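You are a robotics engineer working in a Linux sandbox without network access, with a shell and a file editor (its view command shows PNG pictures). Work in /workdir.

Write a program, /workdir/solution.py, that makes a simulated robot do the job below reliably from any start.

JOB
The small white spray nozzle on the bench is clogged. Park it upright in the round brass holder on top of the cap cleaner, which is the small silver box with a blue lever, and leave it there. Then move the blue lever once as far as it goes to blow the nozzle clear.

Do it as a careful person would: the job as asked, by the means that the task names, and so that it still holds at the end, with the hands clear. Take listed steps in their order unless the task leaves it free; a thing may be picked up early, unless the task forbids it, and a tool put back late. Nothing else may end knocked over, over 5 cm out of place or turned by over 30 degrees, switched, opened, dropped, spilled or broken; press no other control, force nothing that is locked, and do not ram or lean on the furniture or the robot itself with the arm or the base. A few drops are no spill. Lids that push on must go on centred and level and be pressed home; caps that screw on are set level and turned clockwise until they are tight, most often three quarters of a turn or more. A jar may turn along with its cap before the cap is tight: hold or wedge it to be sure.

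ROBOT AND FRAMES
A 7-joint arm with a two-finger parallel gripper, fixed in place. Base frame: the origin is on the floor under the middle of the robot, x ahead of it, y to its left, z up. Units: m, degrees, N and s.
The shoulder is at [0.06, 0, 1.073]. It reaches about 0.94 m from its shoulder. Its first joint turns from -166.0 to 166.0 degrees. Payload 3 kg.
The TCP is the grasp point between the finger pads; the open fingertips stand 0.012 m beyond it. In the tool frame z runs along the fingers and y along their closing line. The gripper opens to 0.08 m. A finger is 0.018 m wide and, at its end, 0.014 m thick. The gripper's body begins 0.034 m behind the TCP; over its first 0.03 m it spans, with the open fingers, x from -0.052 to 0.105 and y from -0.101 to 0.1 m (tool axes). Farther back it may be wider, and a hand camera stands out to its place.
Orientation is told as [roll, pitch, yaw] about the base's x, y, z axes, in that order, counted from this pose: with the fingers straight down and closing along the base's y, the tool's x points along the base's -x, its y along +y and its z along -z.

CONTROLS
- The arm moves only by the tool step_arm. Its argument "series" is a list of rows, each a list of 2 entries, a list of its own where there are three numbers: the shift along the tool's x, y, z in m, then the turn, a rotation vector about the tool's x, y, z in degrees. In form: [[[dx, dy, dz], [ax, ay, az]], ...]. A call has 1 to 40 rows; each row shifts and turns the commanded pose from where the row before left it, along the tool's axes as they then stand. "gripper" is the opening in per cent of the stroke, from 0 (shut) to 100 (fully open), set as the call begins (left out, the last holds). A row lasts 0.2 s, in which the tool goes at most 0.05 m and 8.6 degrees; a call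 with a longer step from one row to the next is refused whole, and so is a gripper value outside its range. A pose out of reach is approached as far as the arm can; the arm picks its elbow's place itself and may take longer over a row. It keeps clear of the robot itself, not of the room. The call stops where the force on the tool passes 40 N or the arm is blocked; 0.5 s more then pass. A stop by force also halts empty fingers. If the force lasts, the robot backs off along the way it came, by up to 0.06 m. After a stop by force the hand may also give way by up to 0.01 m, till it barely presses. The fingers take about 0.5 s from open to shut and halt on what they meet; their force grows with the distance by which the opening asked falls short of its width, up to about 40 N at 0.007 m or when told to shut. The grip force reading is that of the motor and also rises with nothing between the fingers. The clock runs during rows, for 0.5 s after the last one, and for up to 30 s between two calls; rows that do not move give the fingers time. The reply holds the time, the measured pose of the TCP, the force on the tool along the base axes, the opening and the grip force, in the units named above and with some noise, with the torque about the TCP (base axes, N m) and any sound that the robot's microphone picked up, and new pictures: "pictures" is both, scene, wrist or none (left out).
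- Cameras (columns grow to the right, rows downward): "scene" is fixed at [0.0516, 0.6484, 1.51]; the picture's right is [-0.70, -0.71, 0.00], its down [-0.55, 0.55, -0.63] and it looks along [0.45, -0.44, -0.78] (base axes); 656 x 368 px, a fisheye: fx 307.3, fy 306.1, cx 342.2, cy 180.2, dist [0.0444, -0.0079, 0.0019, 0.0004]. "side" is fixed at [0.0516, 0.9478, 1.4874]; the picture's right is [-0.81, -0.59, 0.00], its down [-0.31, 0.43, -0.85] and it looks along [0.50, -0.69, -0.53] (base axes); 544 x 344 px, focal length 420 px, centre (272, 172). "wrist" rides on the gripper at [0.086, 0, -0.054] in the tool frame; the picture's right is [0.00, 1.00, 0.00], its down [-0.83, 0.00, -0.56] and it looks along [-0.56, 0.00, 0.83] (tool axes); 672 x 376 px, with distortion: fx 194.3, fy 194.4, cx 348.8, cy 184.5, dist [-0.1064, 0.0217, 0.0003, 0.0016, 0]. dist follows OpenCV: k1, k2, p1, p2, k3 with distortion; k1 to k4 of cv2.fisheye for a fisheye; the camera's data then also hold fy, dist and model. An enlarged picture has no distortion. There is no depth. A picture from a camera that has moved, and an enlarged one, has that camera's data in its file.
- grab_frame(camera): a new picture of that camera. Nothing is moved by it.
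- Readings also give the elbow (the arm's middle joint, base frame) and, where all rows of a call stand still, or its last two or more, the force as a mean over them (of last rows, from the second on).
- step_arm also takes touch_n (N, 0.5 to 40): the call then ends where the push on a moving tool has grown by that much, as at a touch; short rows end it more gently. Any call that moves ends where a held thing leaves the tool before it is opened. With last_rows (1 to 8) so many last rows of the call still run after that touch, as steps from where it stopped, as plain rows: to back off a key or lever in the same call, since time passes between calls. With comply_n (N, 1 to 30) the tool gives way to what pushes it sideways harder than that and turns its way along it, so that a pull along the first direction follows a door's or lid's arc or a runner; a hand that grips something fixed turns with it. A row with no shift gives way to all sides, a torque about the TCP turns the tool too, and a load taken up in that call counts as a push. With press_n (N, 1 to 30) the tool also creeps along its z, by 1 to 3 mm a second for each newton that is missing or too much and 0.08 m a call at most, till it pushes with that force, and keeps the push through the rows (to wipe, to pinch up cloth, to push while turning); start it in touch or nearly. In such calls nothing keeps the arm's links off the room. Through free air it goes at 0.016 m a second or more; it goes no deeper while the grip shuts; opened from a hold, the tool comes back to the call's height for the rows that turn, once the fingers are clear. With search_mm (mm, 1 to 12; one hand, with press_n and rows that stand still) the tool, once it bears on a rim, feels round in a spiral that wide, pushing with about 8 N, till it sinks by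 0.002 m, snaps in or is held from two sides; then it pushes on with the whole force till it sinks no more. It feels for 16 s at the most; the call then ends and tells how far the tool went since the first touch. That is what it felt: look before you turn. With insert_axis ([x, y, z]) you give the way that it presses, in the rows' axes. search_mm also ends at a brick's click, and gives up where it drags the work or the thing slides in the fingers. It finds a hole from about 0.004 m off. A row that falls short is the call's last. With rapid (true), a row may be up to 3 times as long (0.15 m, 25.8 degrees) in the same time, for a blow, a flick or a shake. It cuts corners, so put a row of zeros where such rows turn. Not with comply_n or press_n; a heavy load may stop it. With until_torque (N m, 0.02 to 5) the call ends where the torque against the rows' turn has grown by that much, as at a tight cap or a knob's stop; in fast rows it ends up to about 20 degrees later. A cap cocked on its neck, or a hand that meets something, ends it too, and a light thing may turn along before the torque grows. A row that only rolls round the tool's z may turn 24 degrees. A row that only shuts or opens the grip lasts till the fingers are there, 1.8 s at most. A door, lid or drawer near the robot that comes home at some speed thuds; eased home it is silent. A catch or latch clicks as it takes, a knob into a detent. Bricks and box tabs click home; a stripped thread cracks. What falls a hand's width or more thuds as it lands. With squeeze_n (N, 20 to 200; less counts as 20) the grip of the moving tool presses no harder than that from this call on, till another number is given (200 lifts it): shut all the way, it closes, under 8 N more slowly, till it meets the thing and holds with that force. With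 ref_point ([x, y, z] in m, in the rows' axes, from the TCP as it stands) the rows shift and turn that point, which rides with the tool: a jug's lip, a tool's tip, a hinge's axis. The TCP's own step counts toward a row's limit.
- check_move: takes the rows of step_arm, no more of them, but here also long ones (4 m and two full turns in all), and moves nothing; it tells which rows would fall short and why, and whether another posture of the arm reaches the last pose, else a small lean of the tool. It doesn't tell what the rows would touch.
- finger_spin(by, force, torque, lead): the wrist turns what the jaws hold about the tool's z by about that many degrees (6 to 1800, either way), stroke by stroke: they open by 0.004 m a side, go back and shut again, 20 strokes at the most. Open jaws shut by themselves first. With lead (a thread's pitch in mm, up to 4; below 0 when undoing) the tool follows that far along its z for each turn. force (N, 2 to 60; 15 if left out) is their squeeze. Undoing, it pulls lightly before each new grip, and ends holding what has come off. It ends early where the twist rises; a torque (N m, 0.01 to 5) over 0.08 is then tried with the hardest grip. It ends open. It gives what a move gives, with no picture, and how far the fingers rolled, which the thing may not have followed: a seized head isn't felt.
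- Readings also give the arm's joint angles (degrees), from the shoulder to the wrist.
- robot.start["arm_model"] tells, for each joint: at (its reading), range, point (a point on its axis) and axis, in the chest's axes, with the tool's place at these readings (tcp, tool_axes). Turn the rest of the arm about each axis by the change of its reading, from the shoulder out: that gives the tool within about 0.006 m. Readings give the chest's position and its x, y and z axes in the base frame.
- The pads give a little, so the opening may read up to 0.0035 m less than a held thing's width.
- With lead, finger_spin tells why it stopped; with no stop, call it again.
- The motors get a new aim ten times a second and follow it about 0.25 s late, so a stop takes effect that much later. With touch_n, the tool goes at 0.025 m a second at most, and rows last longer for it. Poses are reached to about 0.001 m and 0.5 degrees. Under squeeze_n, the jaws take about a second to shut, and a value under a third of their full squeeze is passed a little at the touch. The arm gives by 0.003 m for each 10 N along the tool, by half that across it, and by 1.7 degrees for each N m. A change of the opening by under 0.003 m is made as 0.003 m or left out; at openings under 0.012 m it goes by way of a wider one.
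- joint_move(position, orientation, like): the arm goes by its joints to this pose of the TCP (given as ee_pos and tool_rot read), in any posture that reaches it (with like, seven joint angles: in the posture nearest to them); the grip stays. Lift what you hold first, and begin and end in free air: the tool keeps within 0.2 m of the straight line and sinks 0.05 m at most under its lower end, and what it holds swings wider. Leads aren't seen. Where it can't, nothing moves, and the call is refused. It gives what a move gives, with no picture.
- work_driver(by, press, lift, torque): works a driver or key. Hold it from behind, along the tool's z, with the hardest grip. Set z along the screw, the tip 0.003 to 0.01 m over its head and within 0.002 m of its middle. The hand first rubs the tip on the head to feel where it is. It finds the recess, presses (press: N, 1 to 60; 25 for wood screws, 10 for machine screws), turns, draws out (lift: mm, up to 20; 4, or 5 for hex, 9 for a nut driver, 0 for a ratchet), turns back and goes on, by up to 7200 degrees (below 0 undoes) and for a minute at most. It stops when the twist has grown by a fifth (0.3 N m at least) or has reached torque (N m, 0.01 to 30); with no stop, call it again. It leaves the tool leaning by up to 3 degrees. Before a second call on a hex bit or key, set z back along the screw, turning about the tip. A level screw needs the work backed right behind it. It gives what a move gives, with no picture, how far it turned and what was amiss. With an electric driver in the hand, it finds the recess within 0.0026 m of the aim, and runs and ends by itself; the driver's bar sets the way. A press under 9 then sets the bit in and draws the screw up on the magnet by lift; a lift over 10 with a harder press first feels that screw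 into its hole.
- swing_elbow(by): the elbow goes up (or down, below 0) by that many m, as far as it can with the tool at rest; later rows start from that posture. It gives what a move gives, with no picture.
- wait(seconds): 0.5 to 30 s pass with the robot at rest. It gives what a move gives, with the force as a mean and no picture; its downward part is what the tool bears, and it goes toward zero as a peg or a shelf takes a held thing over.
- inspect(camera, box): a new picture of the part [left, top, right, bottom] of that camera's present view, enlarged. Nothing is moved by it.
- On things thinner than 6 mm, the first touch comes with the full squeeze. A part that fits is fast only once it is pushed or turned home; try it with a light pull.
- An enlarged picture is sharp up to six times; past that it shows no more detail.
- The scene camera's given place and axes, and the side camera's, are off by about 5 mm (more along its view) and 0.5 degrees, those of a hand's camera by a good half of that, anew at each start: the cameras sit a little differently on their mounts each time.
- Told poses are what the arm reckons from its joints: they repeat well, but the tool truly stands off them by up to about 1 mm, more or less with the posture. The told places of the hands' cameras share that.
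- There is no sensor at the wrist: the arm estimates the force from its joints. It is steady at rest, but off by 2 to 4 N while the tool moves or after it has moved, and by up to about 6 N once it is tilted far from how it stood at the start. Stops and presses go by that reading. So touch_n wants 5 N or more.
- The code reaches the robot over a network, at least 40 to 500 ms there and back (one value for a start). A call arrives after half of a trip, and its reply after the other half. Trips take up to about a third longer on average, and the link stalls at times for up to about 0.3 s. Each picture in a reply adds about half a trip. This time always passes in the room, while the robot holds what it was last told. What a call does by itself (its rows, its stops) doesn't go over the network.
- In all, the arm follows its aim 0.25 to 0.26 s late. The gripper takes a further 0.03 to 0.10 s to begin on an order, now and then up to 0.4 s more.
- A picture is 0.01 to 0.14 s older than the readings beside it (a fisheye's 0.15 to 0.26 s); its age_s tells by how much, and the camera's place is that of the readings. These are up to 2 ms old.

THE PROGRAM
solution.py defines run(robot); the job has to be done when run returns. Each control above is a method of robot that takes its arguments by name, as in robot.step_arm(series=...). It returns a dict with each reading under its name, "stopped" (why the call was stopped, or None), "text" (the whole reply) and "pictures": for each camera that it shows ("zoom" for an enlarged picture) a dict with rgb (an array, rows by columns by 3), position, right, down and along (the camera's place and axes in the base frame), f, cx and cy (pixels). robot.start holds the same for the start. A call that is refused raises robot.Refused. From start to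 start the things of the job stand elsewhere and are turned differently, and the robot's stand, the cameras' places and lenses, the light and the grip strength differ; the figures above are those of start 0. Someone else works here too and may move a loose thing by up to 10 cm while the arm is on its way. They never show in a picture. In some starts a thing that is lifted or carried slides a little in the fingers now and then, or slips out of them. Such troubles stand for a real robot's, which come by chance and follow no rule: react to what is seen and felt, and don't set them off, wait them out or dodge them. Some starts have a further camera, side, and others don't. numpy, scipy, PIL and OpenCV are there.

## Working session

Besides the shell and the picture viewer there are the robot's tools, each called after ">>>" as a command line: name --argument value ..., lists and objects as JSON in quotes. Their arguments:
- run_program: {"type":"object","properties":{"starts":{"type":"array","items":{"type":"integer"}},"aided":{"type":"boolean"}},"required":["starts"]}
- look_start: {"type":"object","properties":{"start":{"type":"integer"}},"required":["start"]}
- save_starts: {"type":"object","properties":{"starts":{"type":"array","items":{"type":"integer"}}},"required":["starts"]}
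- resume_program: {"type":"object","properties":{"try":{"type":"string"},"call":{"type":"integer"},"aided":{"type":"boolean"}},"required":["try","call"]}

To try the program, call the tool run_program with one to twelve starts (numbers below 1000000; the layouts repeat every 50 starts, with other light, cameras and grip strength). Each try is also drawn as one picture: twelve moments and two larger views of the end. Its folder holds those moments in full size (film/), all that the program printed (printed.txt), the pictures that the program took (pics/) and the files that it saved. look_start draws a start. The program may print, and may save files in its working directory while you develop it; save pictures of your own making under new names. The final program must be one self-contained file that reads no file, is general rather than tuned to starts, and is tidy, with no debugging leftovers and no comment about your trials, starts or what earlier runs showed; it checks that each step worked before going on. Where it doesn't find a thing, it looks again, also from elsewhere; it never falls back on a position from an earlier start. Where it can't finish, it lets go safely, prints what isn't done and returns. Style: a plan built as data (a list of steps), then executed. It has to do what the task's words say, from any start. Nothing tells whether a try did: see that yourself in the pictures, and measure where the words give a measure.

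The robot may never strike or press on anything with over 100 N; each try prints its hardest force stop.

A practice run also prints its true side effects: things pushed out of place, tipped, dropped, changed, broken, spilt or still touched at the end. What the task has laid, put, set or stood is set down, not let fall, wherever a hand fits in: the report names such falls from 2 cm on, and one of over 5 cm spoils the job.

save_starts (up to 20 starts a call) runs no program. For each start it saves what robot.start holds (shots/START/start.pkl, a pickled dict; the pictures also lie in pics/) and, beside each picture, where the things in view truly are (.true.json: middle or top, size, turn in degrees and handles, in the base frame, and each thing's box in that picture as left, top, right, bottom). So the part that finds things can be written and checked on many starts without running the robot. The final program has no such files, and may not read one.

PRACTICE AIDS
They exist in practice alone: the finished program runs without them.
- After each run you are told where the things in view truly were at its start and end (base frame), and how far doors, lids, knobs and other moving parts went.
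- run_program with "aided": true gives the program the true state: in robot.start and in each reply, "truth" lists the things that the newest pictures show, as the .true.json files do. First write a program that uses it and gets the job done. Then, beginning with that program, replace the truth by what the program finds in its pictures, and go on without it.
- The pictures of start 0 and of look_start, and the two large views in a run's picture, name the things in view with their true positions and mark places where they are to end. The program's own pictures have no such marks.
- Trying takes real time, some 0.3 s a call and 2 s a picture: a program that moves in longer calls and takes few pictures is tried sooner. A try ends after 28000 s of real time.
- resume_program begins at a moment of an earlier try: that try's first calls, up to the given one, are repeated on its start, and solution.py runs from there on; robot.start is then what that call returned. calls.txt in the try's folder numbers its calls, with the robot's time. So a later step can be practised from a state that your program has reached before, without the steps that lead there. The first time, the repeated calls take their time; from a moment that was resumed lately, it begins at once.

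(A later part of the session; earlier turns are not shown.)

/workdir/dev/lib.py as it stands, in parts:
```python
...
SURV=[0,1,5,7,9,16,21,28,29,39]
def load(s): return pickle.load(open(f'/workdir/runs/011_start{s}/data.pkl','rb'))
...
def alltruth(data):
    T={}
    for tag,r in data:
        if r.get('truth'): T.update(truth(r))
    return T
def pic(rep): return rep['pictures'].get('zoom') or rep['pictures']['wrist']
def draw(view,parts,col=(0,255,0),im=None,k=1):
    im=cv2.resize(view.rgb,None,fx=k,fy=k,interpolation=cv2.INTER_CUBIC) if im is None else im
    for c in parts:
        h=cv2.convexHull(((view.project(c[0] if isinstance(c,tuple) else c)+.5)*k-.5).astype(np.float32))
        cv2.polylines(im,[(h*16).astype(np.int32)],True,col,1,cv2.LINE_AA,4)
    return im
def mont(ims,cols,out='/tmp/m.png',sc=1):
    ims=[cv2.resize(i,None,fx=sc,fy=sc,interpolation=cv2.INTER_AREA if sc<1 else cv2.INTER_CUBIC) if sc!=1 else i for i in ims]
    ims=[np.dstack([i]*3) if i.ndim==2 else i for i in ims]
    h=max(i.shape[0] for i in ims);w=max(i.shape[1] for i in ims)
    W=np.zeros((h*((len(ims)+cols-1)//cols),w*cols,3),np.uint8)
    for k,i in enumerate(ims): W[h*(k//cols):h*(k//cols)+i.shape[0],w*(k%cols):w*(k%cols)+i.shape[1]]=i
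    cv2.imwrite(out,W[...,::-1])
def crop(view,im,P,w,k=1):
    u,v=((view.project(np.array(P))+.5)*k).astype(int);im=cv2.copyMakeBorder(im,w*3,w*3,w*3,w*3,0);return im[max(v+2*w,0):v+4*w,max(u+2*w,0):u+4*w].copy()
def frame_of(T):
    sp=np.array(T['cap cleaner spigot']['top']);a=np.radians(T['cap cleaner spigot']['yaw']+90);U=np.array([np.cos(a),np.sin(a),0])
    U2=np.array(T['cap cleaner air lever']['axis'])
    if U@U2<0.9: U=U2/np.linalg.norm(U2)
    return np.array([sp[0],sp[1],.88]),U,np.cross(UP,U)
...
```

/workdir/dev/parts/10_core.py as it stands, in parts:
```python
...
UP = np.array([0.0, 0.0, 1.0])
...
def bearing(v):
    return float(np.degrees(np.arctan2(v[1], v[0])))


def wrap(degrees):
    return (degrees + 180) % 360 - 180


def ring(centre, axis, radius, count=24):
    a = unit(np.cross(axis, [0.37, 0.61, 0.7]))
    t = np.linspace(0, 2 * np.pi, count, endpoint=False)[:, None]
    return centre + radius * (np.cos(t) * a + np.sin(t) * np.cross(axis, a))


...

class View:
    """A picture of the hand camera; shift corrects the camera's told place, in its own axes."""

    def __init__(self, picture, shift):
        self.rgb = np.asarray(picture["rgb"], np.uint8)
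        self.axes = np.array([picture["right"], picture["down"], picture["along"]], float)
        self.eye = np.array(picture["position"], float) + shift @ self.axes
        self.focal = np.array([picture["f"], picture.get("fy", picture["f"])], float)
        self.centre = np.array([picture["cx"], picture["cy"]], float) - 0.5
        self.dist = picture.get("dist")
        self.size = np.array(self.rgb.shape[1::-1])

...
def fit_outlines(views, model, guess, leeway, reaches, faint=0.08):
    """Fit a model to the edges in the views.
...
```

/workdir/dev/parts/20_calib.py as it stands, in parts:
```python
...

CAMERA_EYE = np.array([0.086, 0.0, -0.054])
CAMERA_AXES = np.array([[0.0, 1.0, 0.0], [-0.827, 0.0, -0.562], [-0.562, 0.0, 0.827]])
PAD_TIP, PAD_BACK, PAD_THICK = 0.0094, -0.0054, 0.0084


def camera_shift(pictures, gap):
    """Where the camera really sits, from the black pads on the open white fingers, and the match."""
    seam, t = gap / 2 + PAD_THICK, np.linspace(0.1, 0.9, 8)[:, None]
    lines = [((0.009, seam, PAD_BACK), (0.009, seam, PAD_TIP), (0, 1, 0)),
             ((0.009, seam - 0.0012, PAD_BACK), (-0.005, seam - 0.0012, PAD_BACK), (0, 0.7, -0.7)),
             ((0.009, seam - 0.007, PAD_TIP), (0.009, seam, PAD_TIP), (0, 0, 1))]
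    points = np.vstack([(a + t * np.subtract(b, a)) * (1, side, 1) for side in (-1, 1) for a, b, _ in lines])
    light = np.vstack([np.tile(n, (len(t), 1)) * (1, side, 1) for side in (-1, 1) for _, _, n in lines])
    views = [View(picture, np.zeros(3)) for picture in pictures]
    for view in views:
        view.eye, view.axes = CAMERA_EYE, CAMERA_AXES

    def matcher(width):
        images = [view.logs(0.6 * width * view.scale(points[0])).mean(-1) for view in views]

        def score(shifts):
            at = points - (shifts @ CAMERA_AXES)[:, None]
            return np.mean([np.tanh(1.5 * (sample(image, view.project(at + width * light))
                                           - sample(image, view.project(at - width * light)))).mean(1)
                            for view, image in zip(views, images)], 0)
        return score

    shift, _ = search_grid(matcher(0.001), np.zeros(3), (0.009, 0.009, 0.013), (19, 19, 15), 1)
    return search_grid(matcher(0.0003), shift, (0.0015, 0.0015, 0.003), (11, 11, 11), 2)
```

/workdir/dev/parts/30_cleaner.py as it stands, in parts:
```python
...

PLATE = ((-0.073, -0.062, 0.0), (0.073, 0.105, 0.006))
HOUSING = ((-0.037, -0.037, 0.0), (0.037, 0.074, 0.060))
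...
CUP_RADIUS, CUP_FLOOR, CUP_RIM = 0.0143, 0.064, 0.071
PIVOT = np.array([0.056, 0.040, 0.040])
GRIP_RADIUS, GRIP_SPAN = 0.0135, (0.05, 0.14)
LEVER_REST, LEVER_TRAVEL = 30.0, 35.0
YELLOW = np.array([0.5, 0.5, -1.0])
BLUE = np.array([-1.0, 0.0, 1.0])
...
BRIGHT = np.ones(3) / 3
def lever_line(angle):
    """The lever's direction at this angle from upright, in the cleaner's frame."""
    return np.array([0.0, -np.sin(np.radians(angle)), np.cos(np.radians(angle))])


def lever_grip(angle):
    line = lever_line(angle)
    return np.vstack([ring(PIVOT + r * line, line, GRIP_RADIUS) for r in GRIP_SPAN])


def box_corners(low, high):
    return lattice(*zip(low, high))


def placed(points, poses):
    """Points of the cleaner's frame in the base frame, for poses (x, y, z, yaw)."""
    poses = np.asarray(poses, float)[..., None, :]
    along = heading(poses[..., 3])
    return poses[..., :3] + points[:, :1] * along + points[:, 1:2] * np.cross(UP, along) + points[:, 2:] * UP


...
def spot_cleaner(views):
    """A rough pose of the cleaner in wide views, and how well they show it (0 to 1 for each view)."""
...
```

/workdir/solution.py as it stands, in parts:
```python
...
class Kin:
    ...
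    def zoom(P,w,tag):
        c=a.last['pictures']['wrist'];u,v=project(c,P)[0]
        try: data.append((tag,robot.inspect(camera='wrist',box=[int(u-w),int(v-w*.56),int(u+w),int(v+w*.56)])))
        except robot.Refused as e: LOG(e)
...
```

View /tmp/m.png

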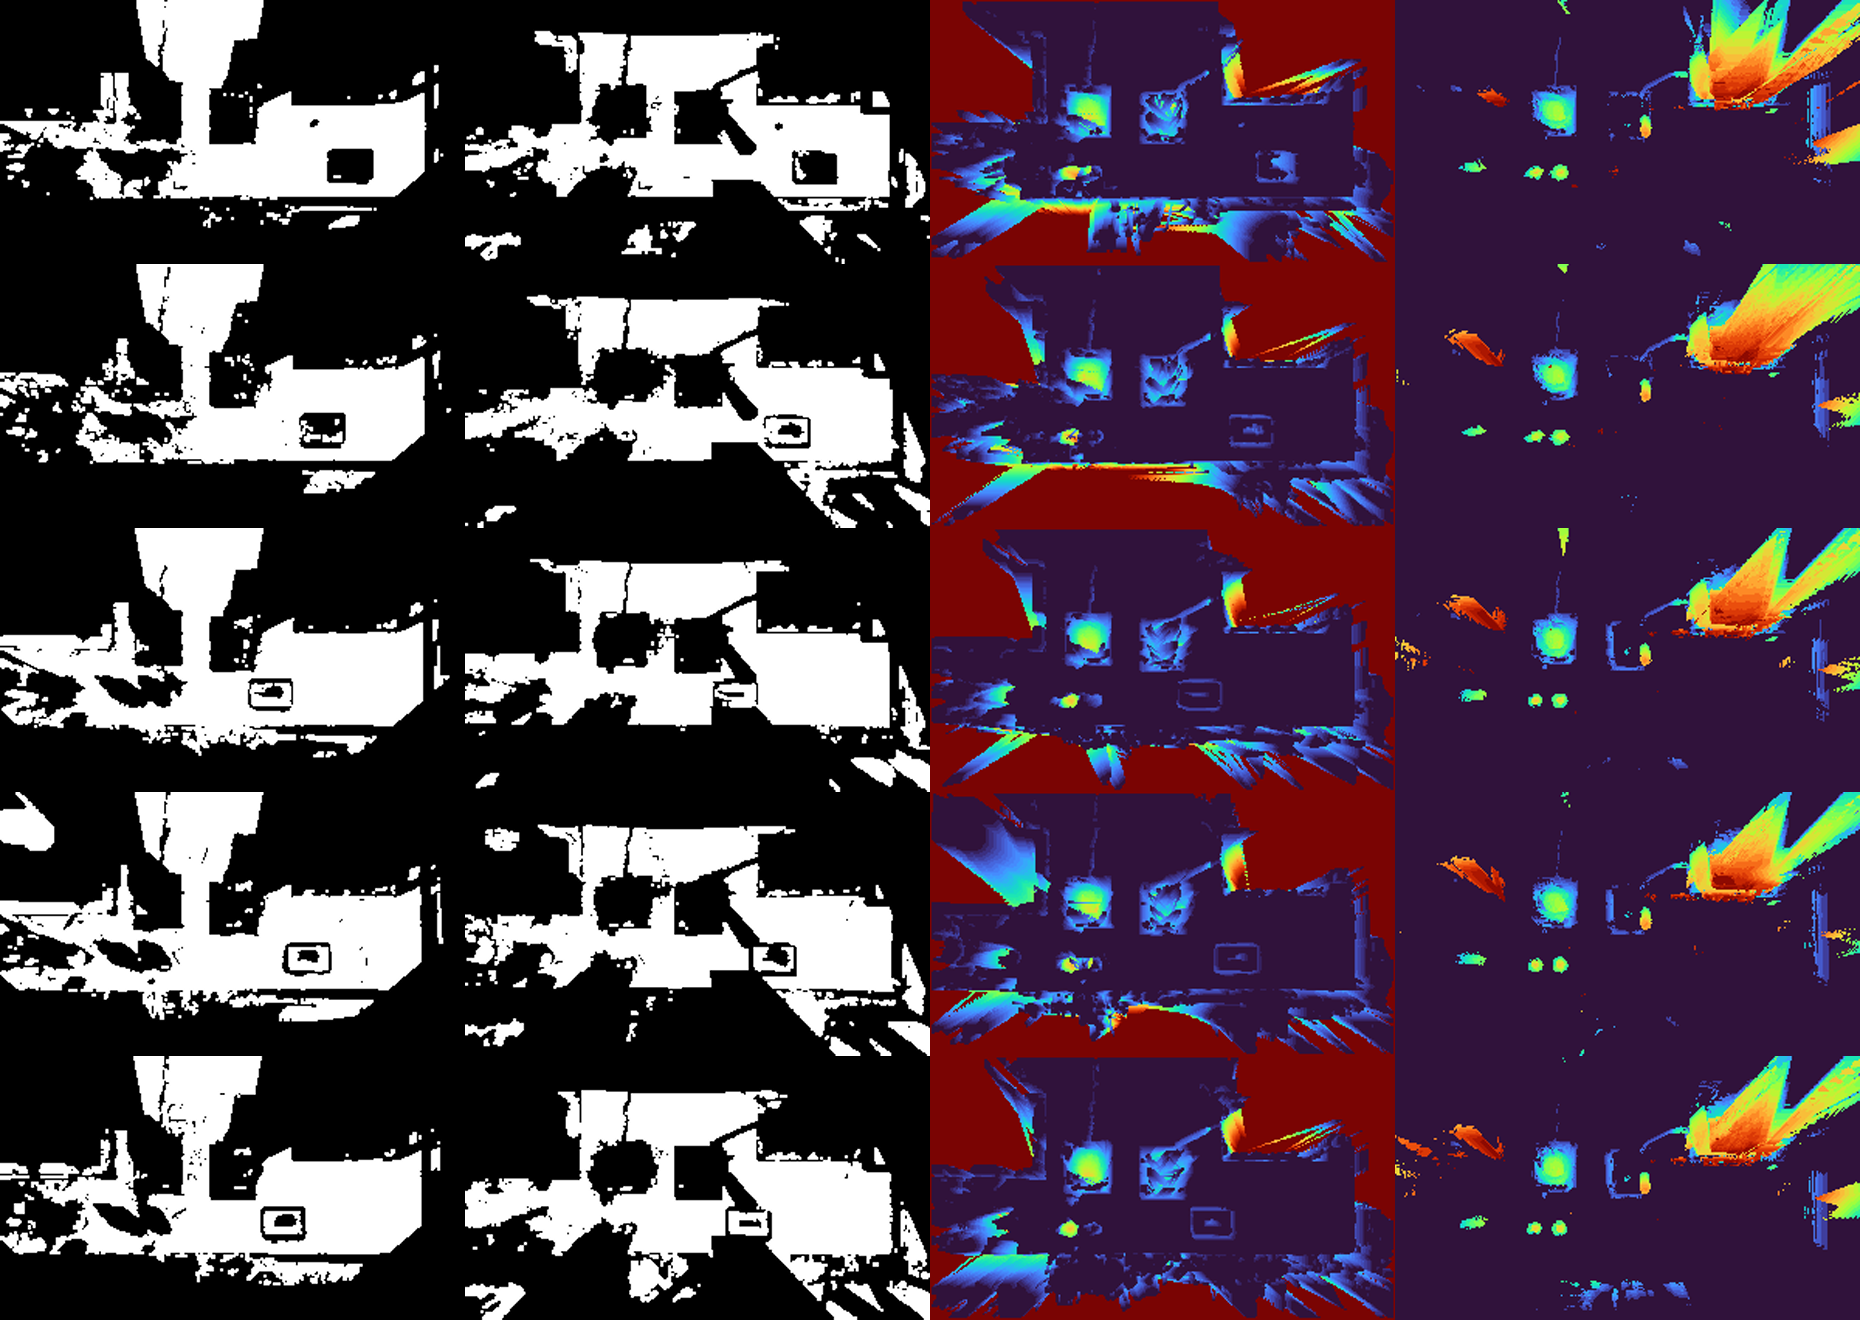

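```bash
cd /workdir/dev; cat > t_n.py <<'EOF'
from lib import *
ims=[]
for s in (0,5,7,9,16,21,39):
    D=load(s);T=alltruth(D);nz=np.array(T['clogged nozzle']['centre'])
    sh,_=camera_shift([pic(r) for t,r in D[:4]],.08)
    for t,r in D:
        if t=='nozzle': v=View(pic(r),sh);ims.append(cv2.resize(crop(v,v.rgb,nz,60),(230,230),interpolation=cv2.INTER_CUBIC))
for f in sorted(glob.glob('../runs/010_start72/pics/*zoom.png'))+[f'../runs/005_start11/pics/0{k}_zoom.png' for k in (16,20,24,26,32,34,39,41,44,46,52,57,61)]+sorted(glob.glob('../runs/006_start22/pics/*zoom.png')):
    i=cv2.imread(f)[...,::-1];ims.append(cv2.resize(i[:,147:147+378],(230,230),interpolation=cv2.INTER_AREA))
mont(ims,8)
EOF
python t_n.py
```

```text
(no output)
```

View /tmp/m.png

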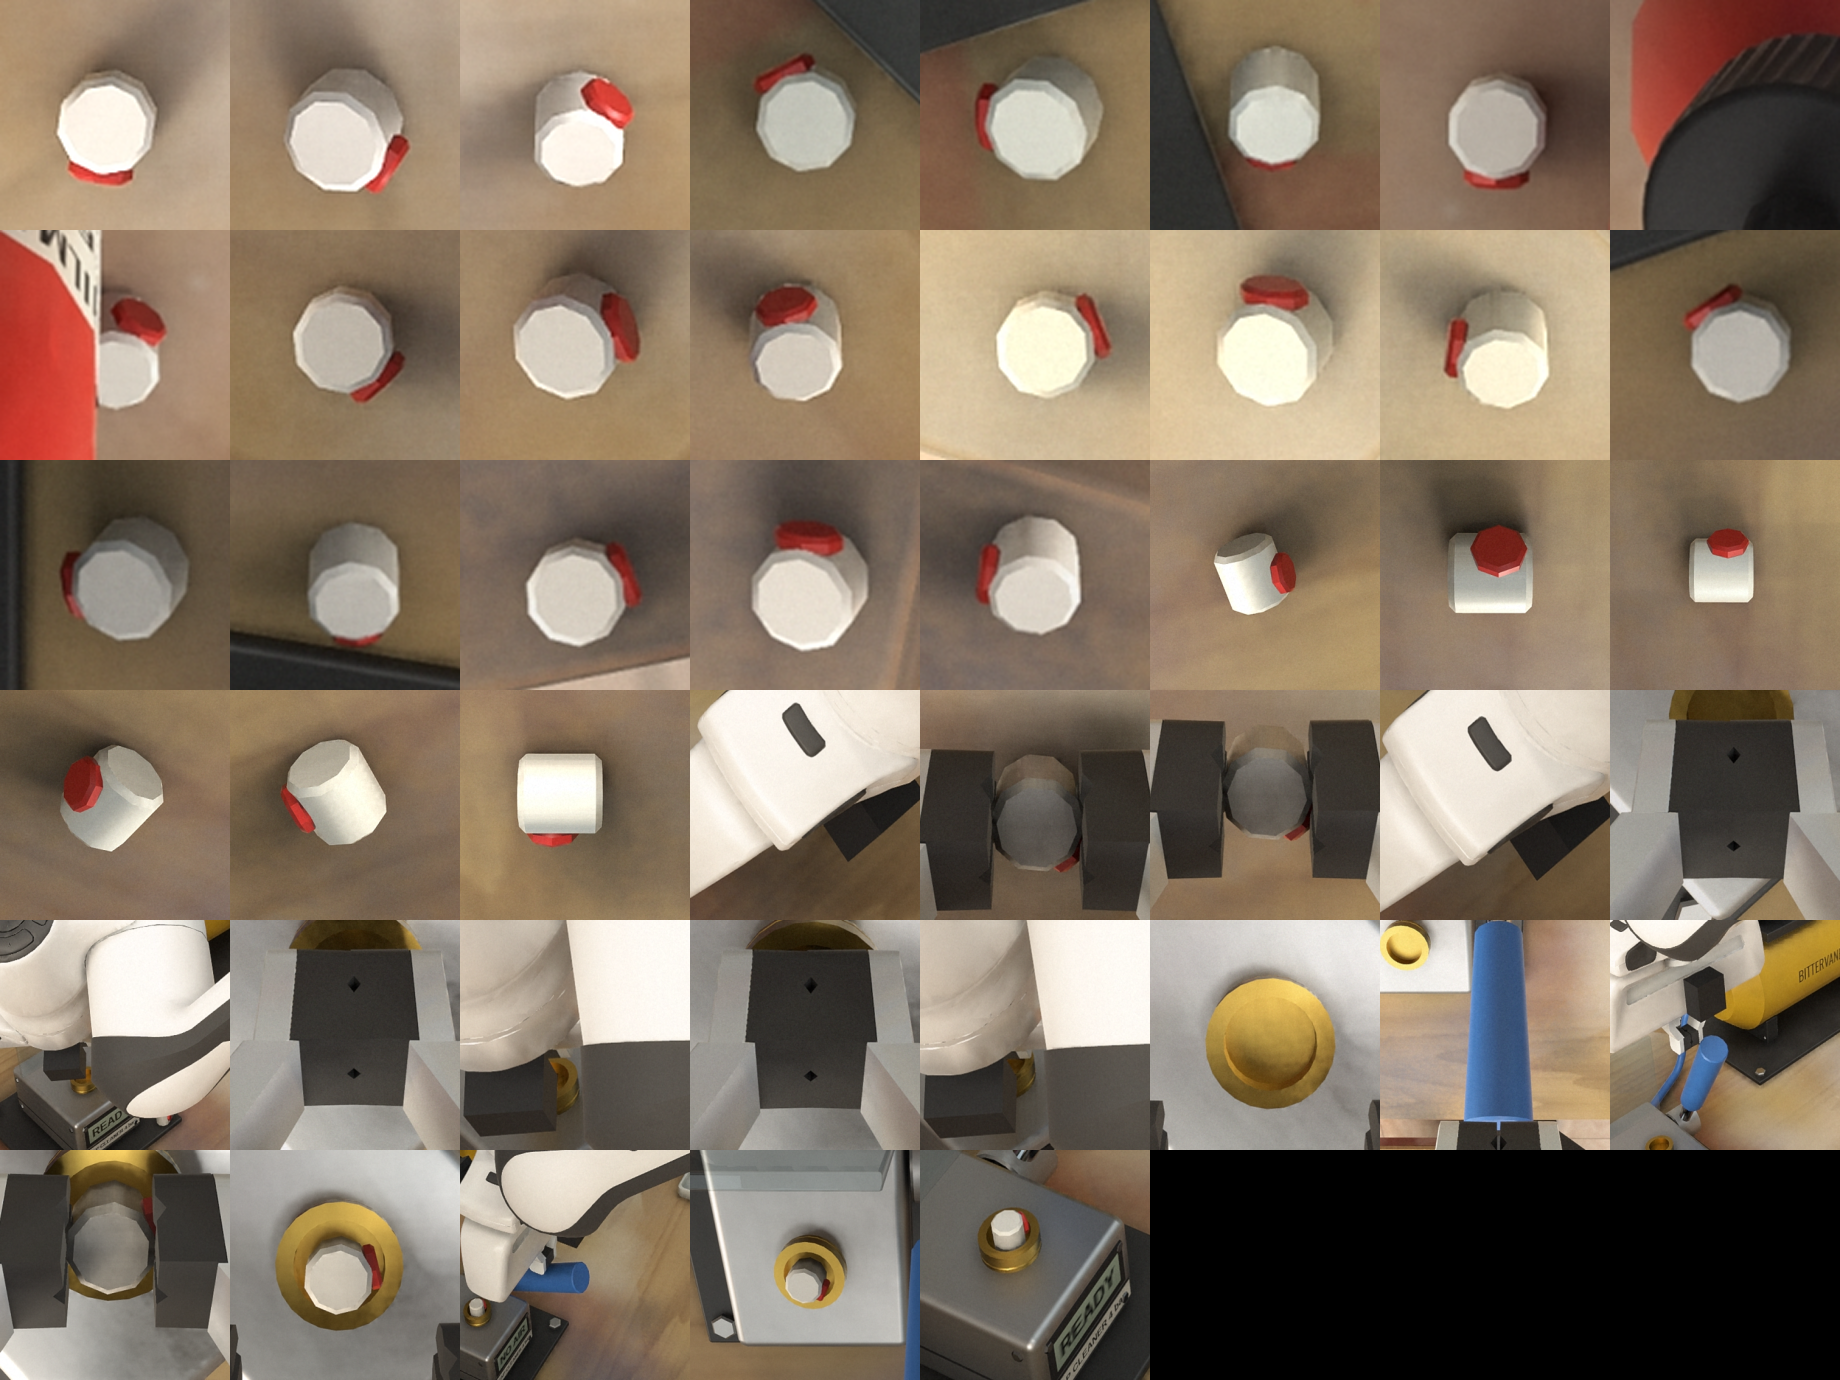

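```bash
cd /workdir/dev; cat > t_dim.py <<'EOF'
from lib import *
X=[]
for s in SURV:
    D=load(s);T=alltruth(D);O,U,V=frame_of(T)
    sh,_=camera_shift([pic(r) for t,r in D[:4]],.08)
    vs=[View(pic(r),sh) for t,r in D if t in('holder','holderB')]+[View(pic(r),sh) for t,r in D if t=='A'][1:3]+[View(pic(r),sh) for t,r in D if t in 'BH'][1:]
    def m(x,v):
        pose=np.r_[O+[x[0],x[1],0],bearing(U)+x[2]]
        line=lever_line(30+x[13]);pv=PIVOT+[x[12],0,0]
        L=np.vstack([ring(pv+r*line,line,q) for r,q in ((x[8],x[9]),(x[10]-.002,x[11]),(x[10],x[11]-.002))])
        return [(placed(box_corners((-x[3],x[4],0),(x[3],x[5],.006)),pose),-BRIGHT,64),(placed(np.vstack([ring(h*UP,UP,x[6]) for h in(.061,x[7])]),pose),YELLOW,48),(placed(L,pose),BLUE,48)]
    x,shs=fit_outlines(vs,m,[0,0,0,.073,-.062,.105,.0143,.071,.05,.0135,.14,.0135,0,0],[.005,.005,2,.003,.003,.003,.001,.003,.01,.003,.01,.003,.003,2],[.004,.003,.002,.001],faint=.15)
    X.append(x);print(s,(x*[1e3,1e3,1,*[1e3]*10,1]).round(1),np.mean(shs,0).round(2))
    if s==5: mont([draw(v,m(x,v)) for v in vs[:3]]+[crop(v,draw(v,m(x,v),k=3),O,150,3) for v in vs[3:6]],3,sc=.9)
print((np.median(X,0)*[1e3,1e3,1,*[1e3]*10,1]).round(1))
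EOF
python t_dim.py
```

```text
0 [ -1.2   0.3  -0.8  73.8 -63.7 104.   13.8  67.7  50.7  12.8 150.3  13.9  -0.6  -0.3] [0.63 0.69 0.8 ]
1 [  0.1  -0.2  -0.9  73.9 -64.3 103.7  13.7  66.   50.7  12.6 150.3  14.   -1.1  -0.5] [0.54 0.62 0.65]
5 [  0.2  -0.   -0.5  73.6 -64.1 104.7  14.4  63.4  48.9  12.5 150.   14.   -0.9   0.2] [0.62 0.7  0.85]
7 [ -0.9  -0.9   0.4  73.6 -63.9 104.   14.   66.8  51.5  12.2 150.7  13.5  -0.8  -0.2] [0.63 0.64 0.63]
9 [  1.2  -0.1  -0.6  74.2 -64.4 104.7  14.   65.3  50.   12.8 150.4  13.7  -0.1   0.4] [0.64 0.68 0.83]
16 [  0.9  -1.1  -0.9  74.2 -63.8 104.5  14.   66.   49.1  12.  150.6  13.7  -1.1  -0.3] [0.55 0.68 0.67]
21 [ -0.5  -1.8   2.5  69.1 -61.9 103.3  13.8  68.9  54.9  11.9 151.5  14.5  -2.9   0.6] [0.27 0.62 0.67]
28 [ -0.4  -0.1  -1.1  74.  -63.7 104.3  14.5  63.5  49.4  13.3 137.5  13.8   0.3   0.5] [0.41 0.62 0.53]
29 [ -1.3   0.1  -1.2  74.1 -62.9 103.8  13.6  66.7  49.2  12.3 149.   13.9  -0.9  -0.4] [0.52 0.65 0.64]
39 [ -0.3   1.4  -0.4  73.8 -64.2 103.9  14.   65.7  49.8  12.4 150.2  14.   -0.6  -0.1] [0.66 0.68 0.79]
[ -0.4  -0.1  -0.7  73.9 -63.8 104.   14.   66.   49.9  12.5 150.3  13.9  -0.8  -0.2]
```

View /tmp/m.png

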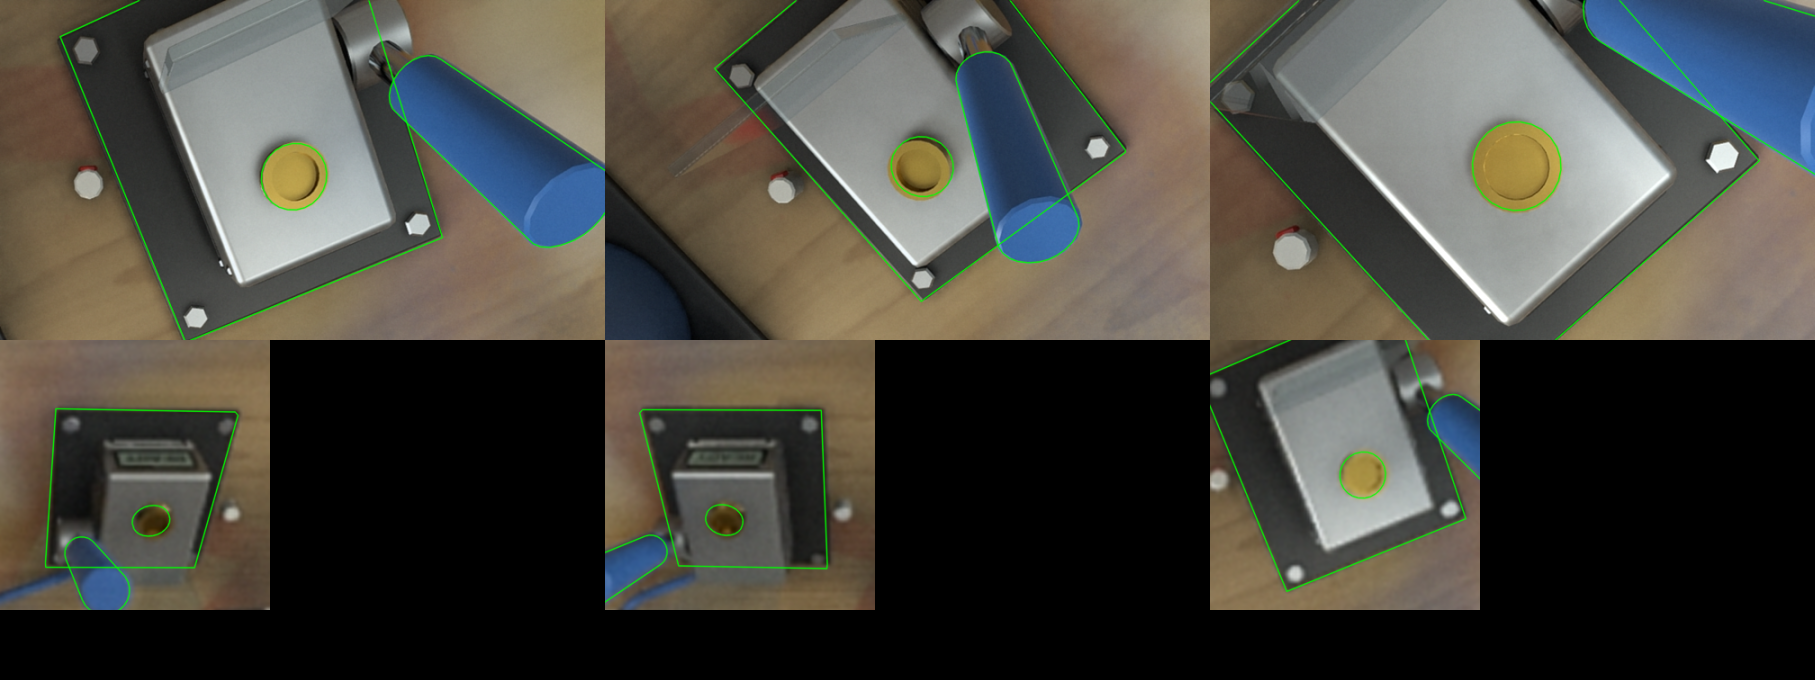

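```bash
cd /workdir/dev; python - <<'EOF'
s=open('parts/10_core.py').read()
a=s.index('class View:');b=s.index('        self.focal')
s=s[:a]+'''CAMERA_EYE = np.array([0.086, 0.0, -0.054])
CAMERA_AXES = np.array([[0.0, 1.0, 0.0], [-0.827, 0.0, -0.562], [-0.562, 0.0, 0.827]])


class View:
    """A picture of the hand camera. The mount corrects the camera's told place: a shift (m) and a
    turn about the TCP (degrees), both in the camera's axes."""

    def __init__(self, picture, mount=np.zeros(6)):
        self.picture = picture
        self.rgb = np.asarray(picture["rgb"], np.uint8)
        told = np.array([picture["right"], picture["down"], picture["along"]], float)
        self.tool = told.T @ CAMERA_AXES
        self.tcp = np.array(picture["position"], float) - self.tool @ CAMERA_EYE
        self.axes = Rotation.from_rotvec(mount[3:], degrees=True).as_matrix().T @ told
        self.eye = self.tcp + (CAMERA_AXES @ CAMERA_EYE + mount[:3]) @ self.axes
'''+s[b:]
open('parts/10_core.py','w').write(s)
s=open('parts/20_calib.py').read()
s=s.replace('''CAMERA_EYE = np.array([0.086, 0.0, -0.054])
CAMERA_AXES = np.array([[0.0, 1.0, 0.0], [-0.827, 0.0, -0.562], [-0.562, 0.0, 0.827]])
''','').replace("View(picture, np.zeros(3))","View(picture)")
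open('parts/20_calib.py','w').write(s)
s=open('parts/30_cleaner.py').read()
s=s.replace("PLATE = ((-0.073, -0.062, 0.0), (0.073, 0.105, 0.006))","PLATE = ((-0.0735, -0.0635, 0.0), (0.0735, 0.104, 0.006))")
s=s.replace("GRIP_RADIUS, GRIP_SPAN = 0.0135, (0.05, 0.14)","GRIP_RADIUS, GRIP_SPAN = 0.0135, (0.05, 0.15)")
s=s.replace("return np.vstack([ring(PIVOT + r * line, line, GRIP_RADIUS) for r in GRIP_SPAN])","return np.vstack([ring(PIVOT + r * line, line, radius) for r, radius in\n                      ((GRIP_SPAN[0], 0.0125), (GRIP_SPAN[1] - 0.002, 0.014), (GRIP_SPAN[1], 0.012))])")
s+='''

def fit_cleaner(views, pose, turning):
    """The cleaner's pose from its plate and lever, what the camera is turned by (about turning degrees
    at most), and the share of the outlines that was found."""
    parts = [(box_corners(*PLATE), -BRIGHT, 72), (lever_grip(LEVER_REST), BLUE, 40)]

    def model(values, view):
        back = view.axes.T @ Rotation.from_rotvec(values[4:], degrees=True).as_matrix() @ view.axes
        return [(view.tcp + (placed(corners, values[:4]) - view.tcp) @ back, colour, count)
                for corners, colour, count in parts]

    values, shares = fit_outlines(views, model, [*pose, 0, 0, 0], [0.03, 0.03, 0.03, 10] + [turning] * 3,
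                                  (0.012, 0.008, 0.005, 0.003, 0.002, 0.0015), faint=0.15)
    return values[:4], values[4:], np.mean(shares)


def fit_cup(view, rim):
    """The middle of the holder's rim in a view from straight above, and the share of it that was found."""
    values, shares = fit_outlines([view], lambda xy, _: [(ring(np.r_[xy, rim[2]], UP, CUP_RADIUS), YELLOW, 48)],
                                  rim[:2], (0.01, 0.01), (0.005, 0.002, 0.001), faint=0.15)
    return np.r_[values, rim[2]], shares[0][0]
'''
open('parts/30_cleaner.py','w').write(s)
EOF
cat >> lib.py <<'EOF'
def mount_of(D): return np.r_[camera_shift([pic(r) for t,r in D[:4]],.08)[0],0,0,0]
EOF
cat > t_dim.py <<'EOF'
from lib import *
X={}
for s in SURV:
    D=load(s);T=alltruth(D);O,U,V=frame_of(T);mo=mount_of(D)
    ps=[pic(r) for t,r in D if t in('holder','holderB')]+[pic(r) for t,r in D if t=='A'][1:3]+[pic(r) for t,r in D if t in 'BH'][1:]
    t0=time.time();vs=[View(p,mo) for p in ps]
    g,sc=spot_cleaner(vs[3:]);
    p0,_,s0=fit_cleaner(vs,g,.001);p1,tu,s1=fit_cleaner(vs,g,.15);mo[3:]=tu
    c,sc2=fit_cup(View([pic(r) for t,r in D if t=='holder'][0],mo),p1[:3]+CUP_RIM*UP)
    e=lambda p:np.r_[(p[:3]-O)*1e3,wrap(p[3]-T['cap cleaner spigot']['yaw']-90)].round(1)
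    print(s,e(g),round(sc,1),e(p0),round(s0,2),e(p1),round(s1,2),tu.round(2),((c-O)[:2]*1e3).round(1),round(sc2,2),round(time.time()-t0));X[s]=(mo,p1)
pickle.dump(X,open('cal.pkl','wb'))
EOF
python t_dim.py
```

```text
0 [ 1.   0.3  6.7 -3. ] 3.2 [-1.1  0.6  0.8 -1. ] 0.72 [-0.5  1.1 -0.2 -1.4] 0.72 [0.22 0.01 0.01] [-0.7  0.8] 1.0 10
1 [-0.2  0.4  6.9 -3.1] 3.0 [-0.2  0.2  1.  -1.1] 0.61 [ 0.1  0.6 -0.7 -0.8] 0.69 [ 0.23 -0.15  0.08] [-0.2  0.4] 1.0 10
5 [-3.   1.7  2.8  0. ] 2.9 [-0.3  0.4 -0.5 -1.3] 0.67 [-1.2 -0.2  0.  -0.3] 0.76 [-0.19 -0.12 -0.19] [-0.7 -0.1] 1.0 9
7 [-2.7  0.5  7.1  0.8] 3.0 [-1.1 -0.9  0.8 -0.1] 0.69 [-0.5 -0.3 -0.4 -0.6] 0.68 [ 0.31  0.04 -0.16] [ 0.6 -0.2] 1.0 9
9 [ 2.3  0.9  1.9 -0.2] 2.9 [ 1.2 -0.3 -0.7 -1.3] 0.68 [ 0.6 -0.7  0.1 -1.2] 0.73 [-0.18  0.18 -0.01] [ 0.6 -0.9] 1.0 9
16 [-1.1  0.4  3.   0.2] 2.7 [ 0.2 -0.8 -0.5 -0.3] 0.65 [ 0.4  0.1 -1.2 -1.2] 0.7 [ 0.05 -0.28 -0.14] [ 0.1 -0. ] 1.0 10
21 [-1.1 -0.3  5.   0.3] 2.7 [-0.4 -1.7 -0.1 -1.5] 0.5 [ 0.8  0.  -0.1 -0.7] 0.75 [ 0.26 -0.37 -0.41] [ 0.8 -0.5] 1.0 10
28 [-1.8 -1.5  0.8 -2. ] 2.2 [-0.5 -0.2 -0.9 -1.3] 0.5 [-0.8 -0.2 -2.  -0.4] 0.49 [ 0.05  0.16 -0.14] [-1.  -0.3] 1.0 10
29 [-2.4  1.   7.1  1.2] 2.9 [-1.9  0.6  1.5 -0.7] 0.69 [-1.3  1.5 -0.3 -0.7] 0.71 [ 0.27 -0.08 -0.44] [-1.1  1.4] 1.0 10
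39 [-0.4  2.4  5.9  0.3] 2.9 [-0.4  1.7  0.4 -0.5] 0.74 [-0.1  0.7 -0.9 -1. ] 0.72 [0.21 0.05 0.14] [-0.3  0.8] 1.0 9
```

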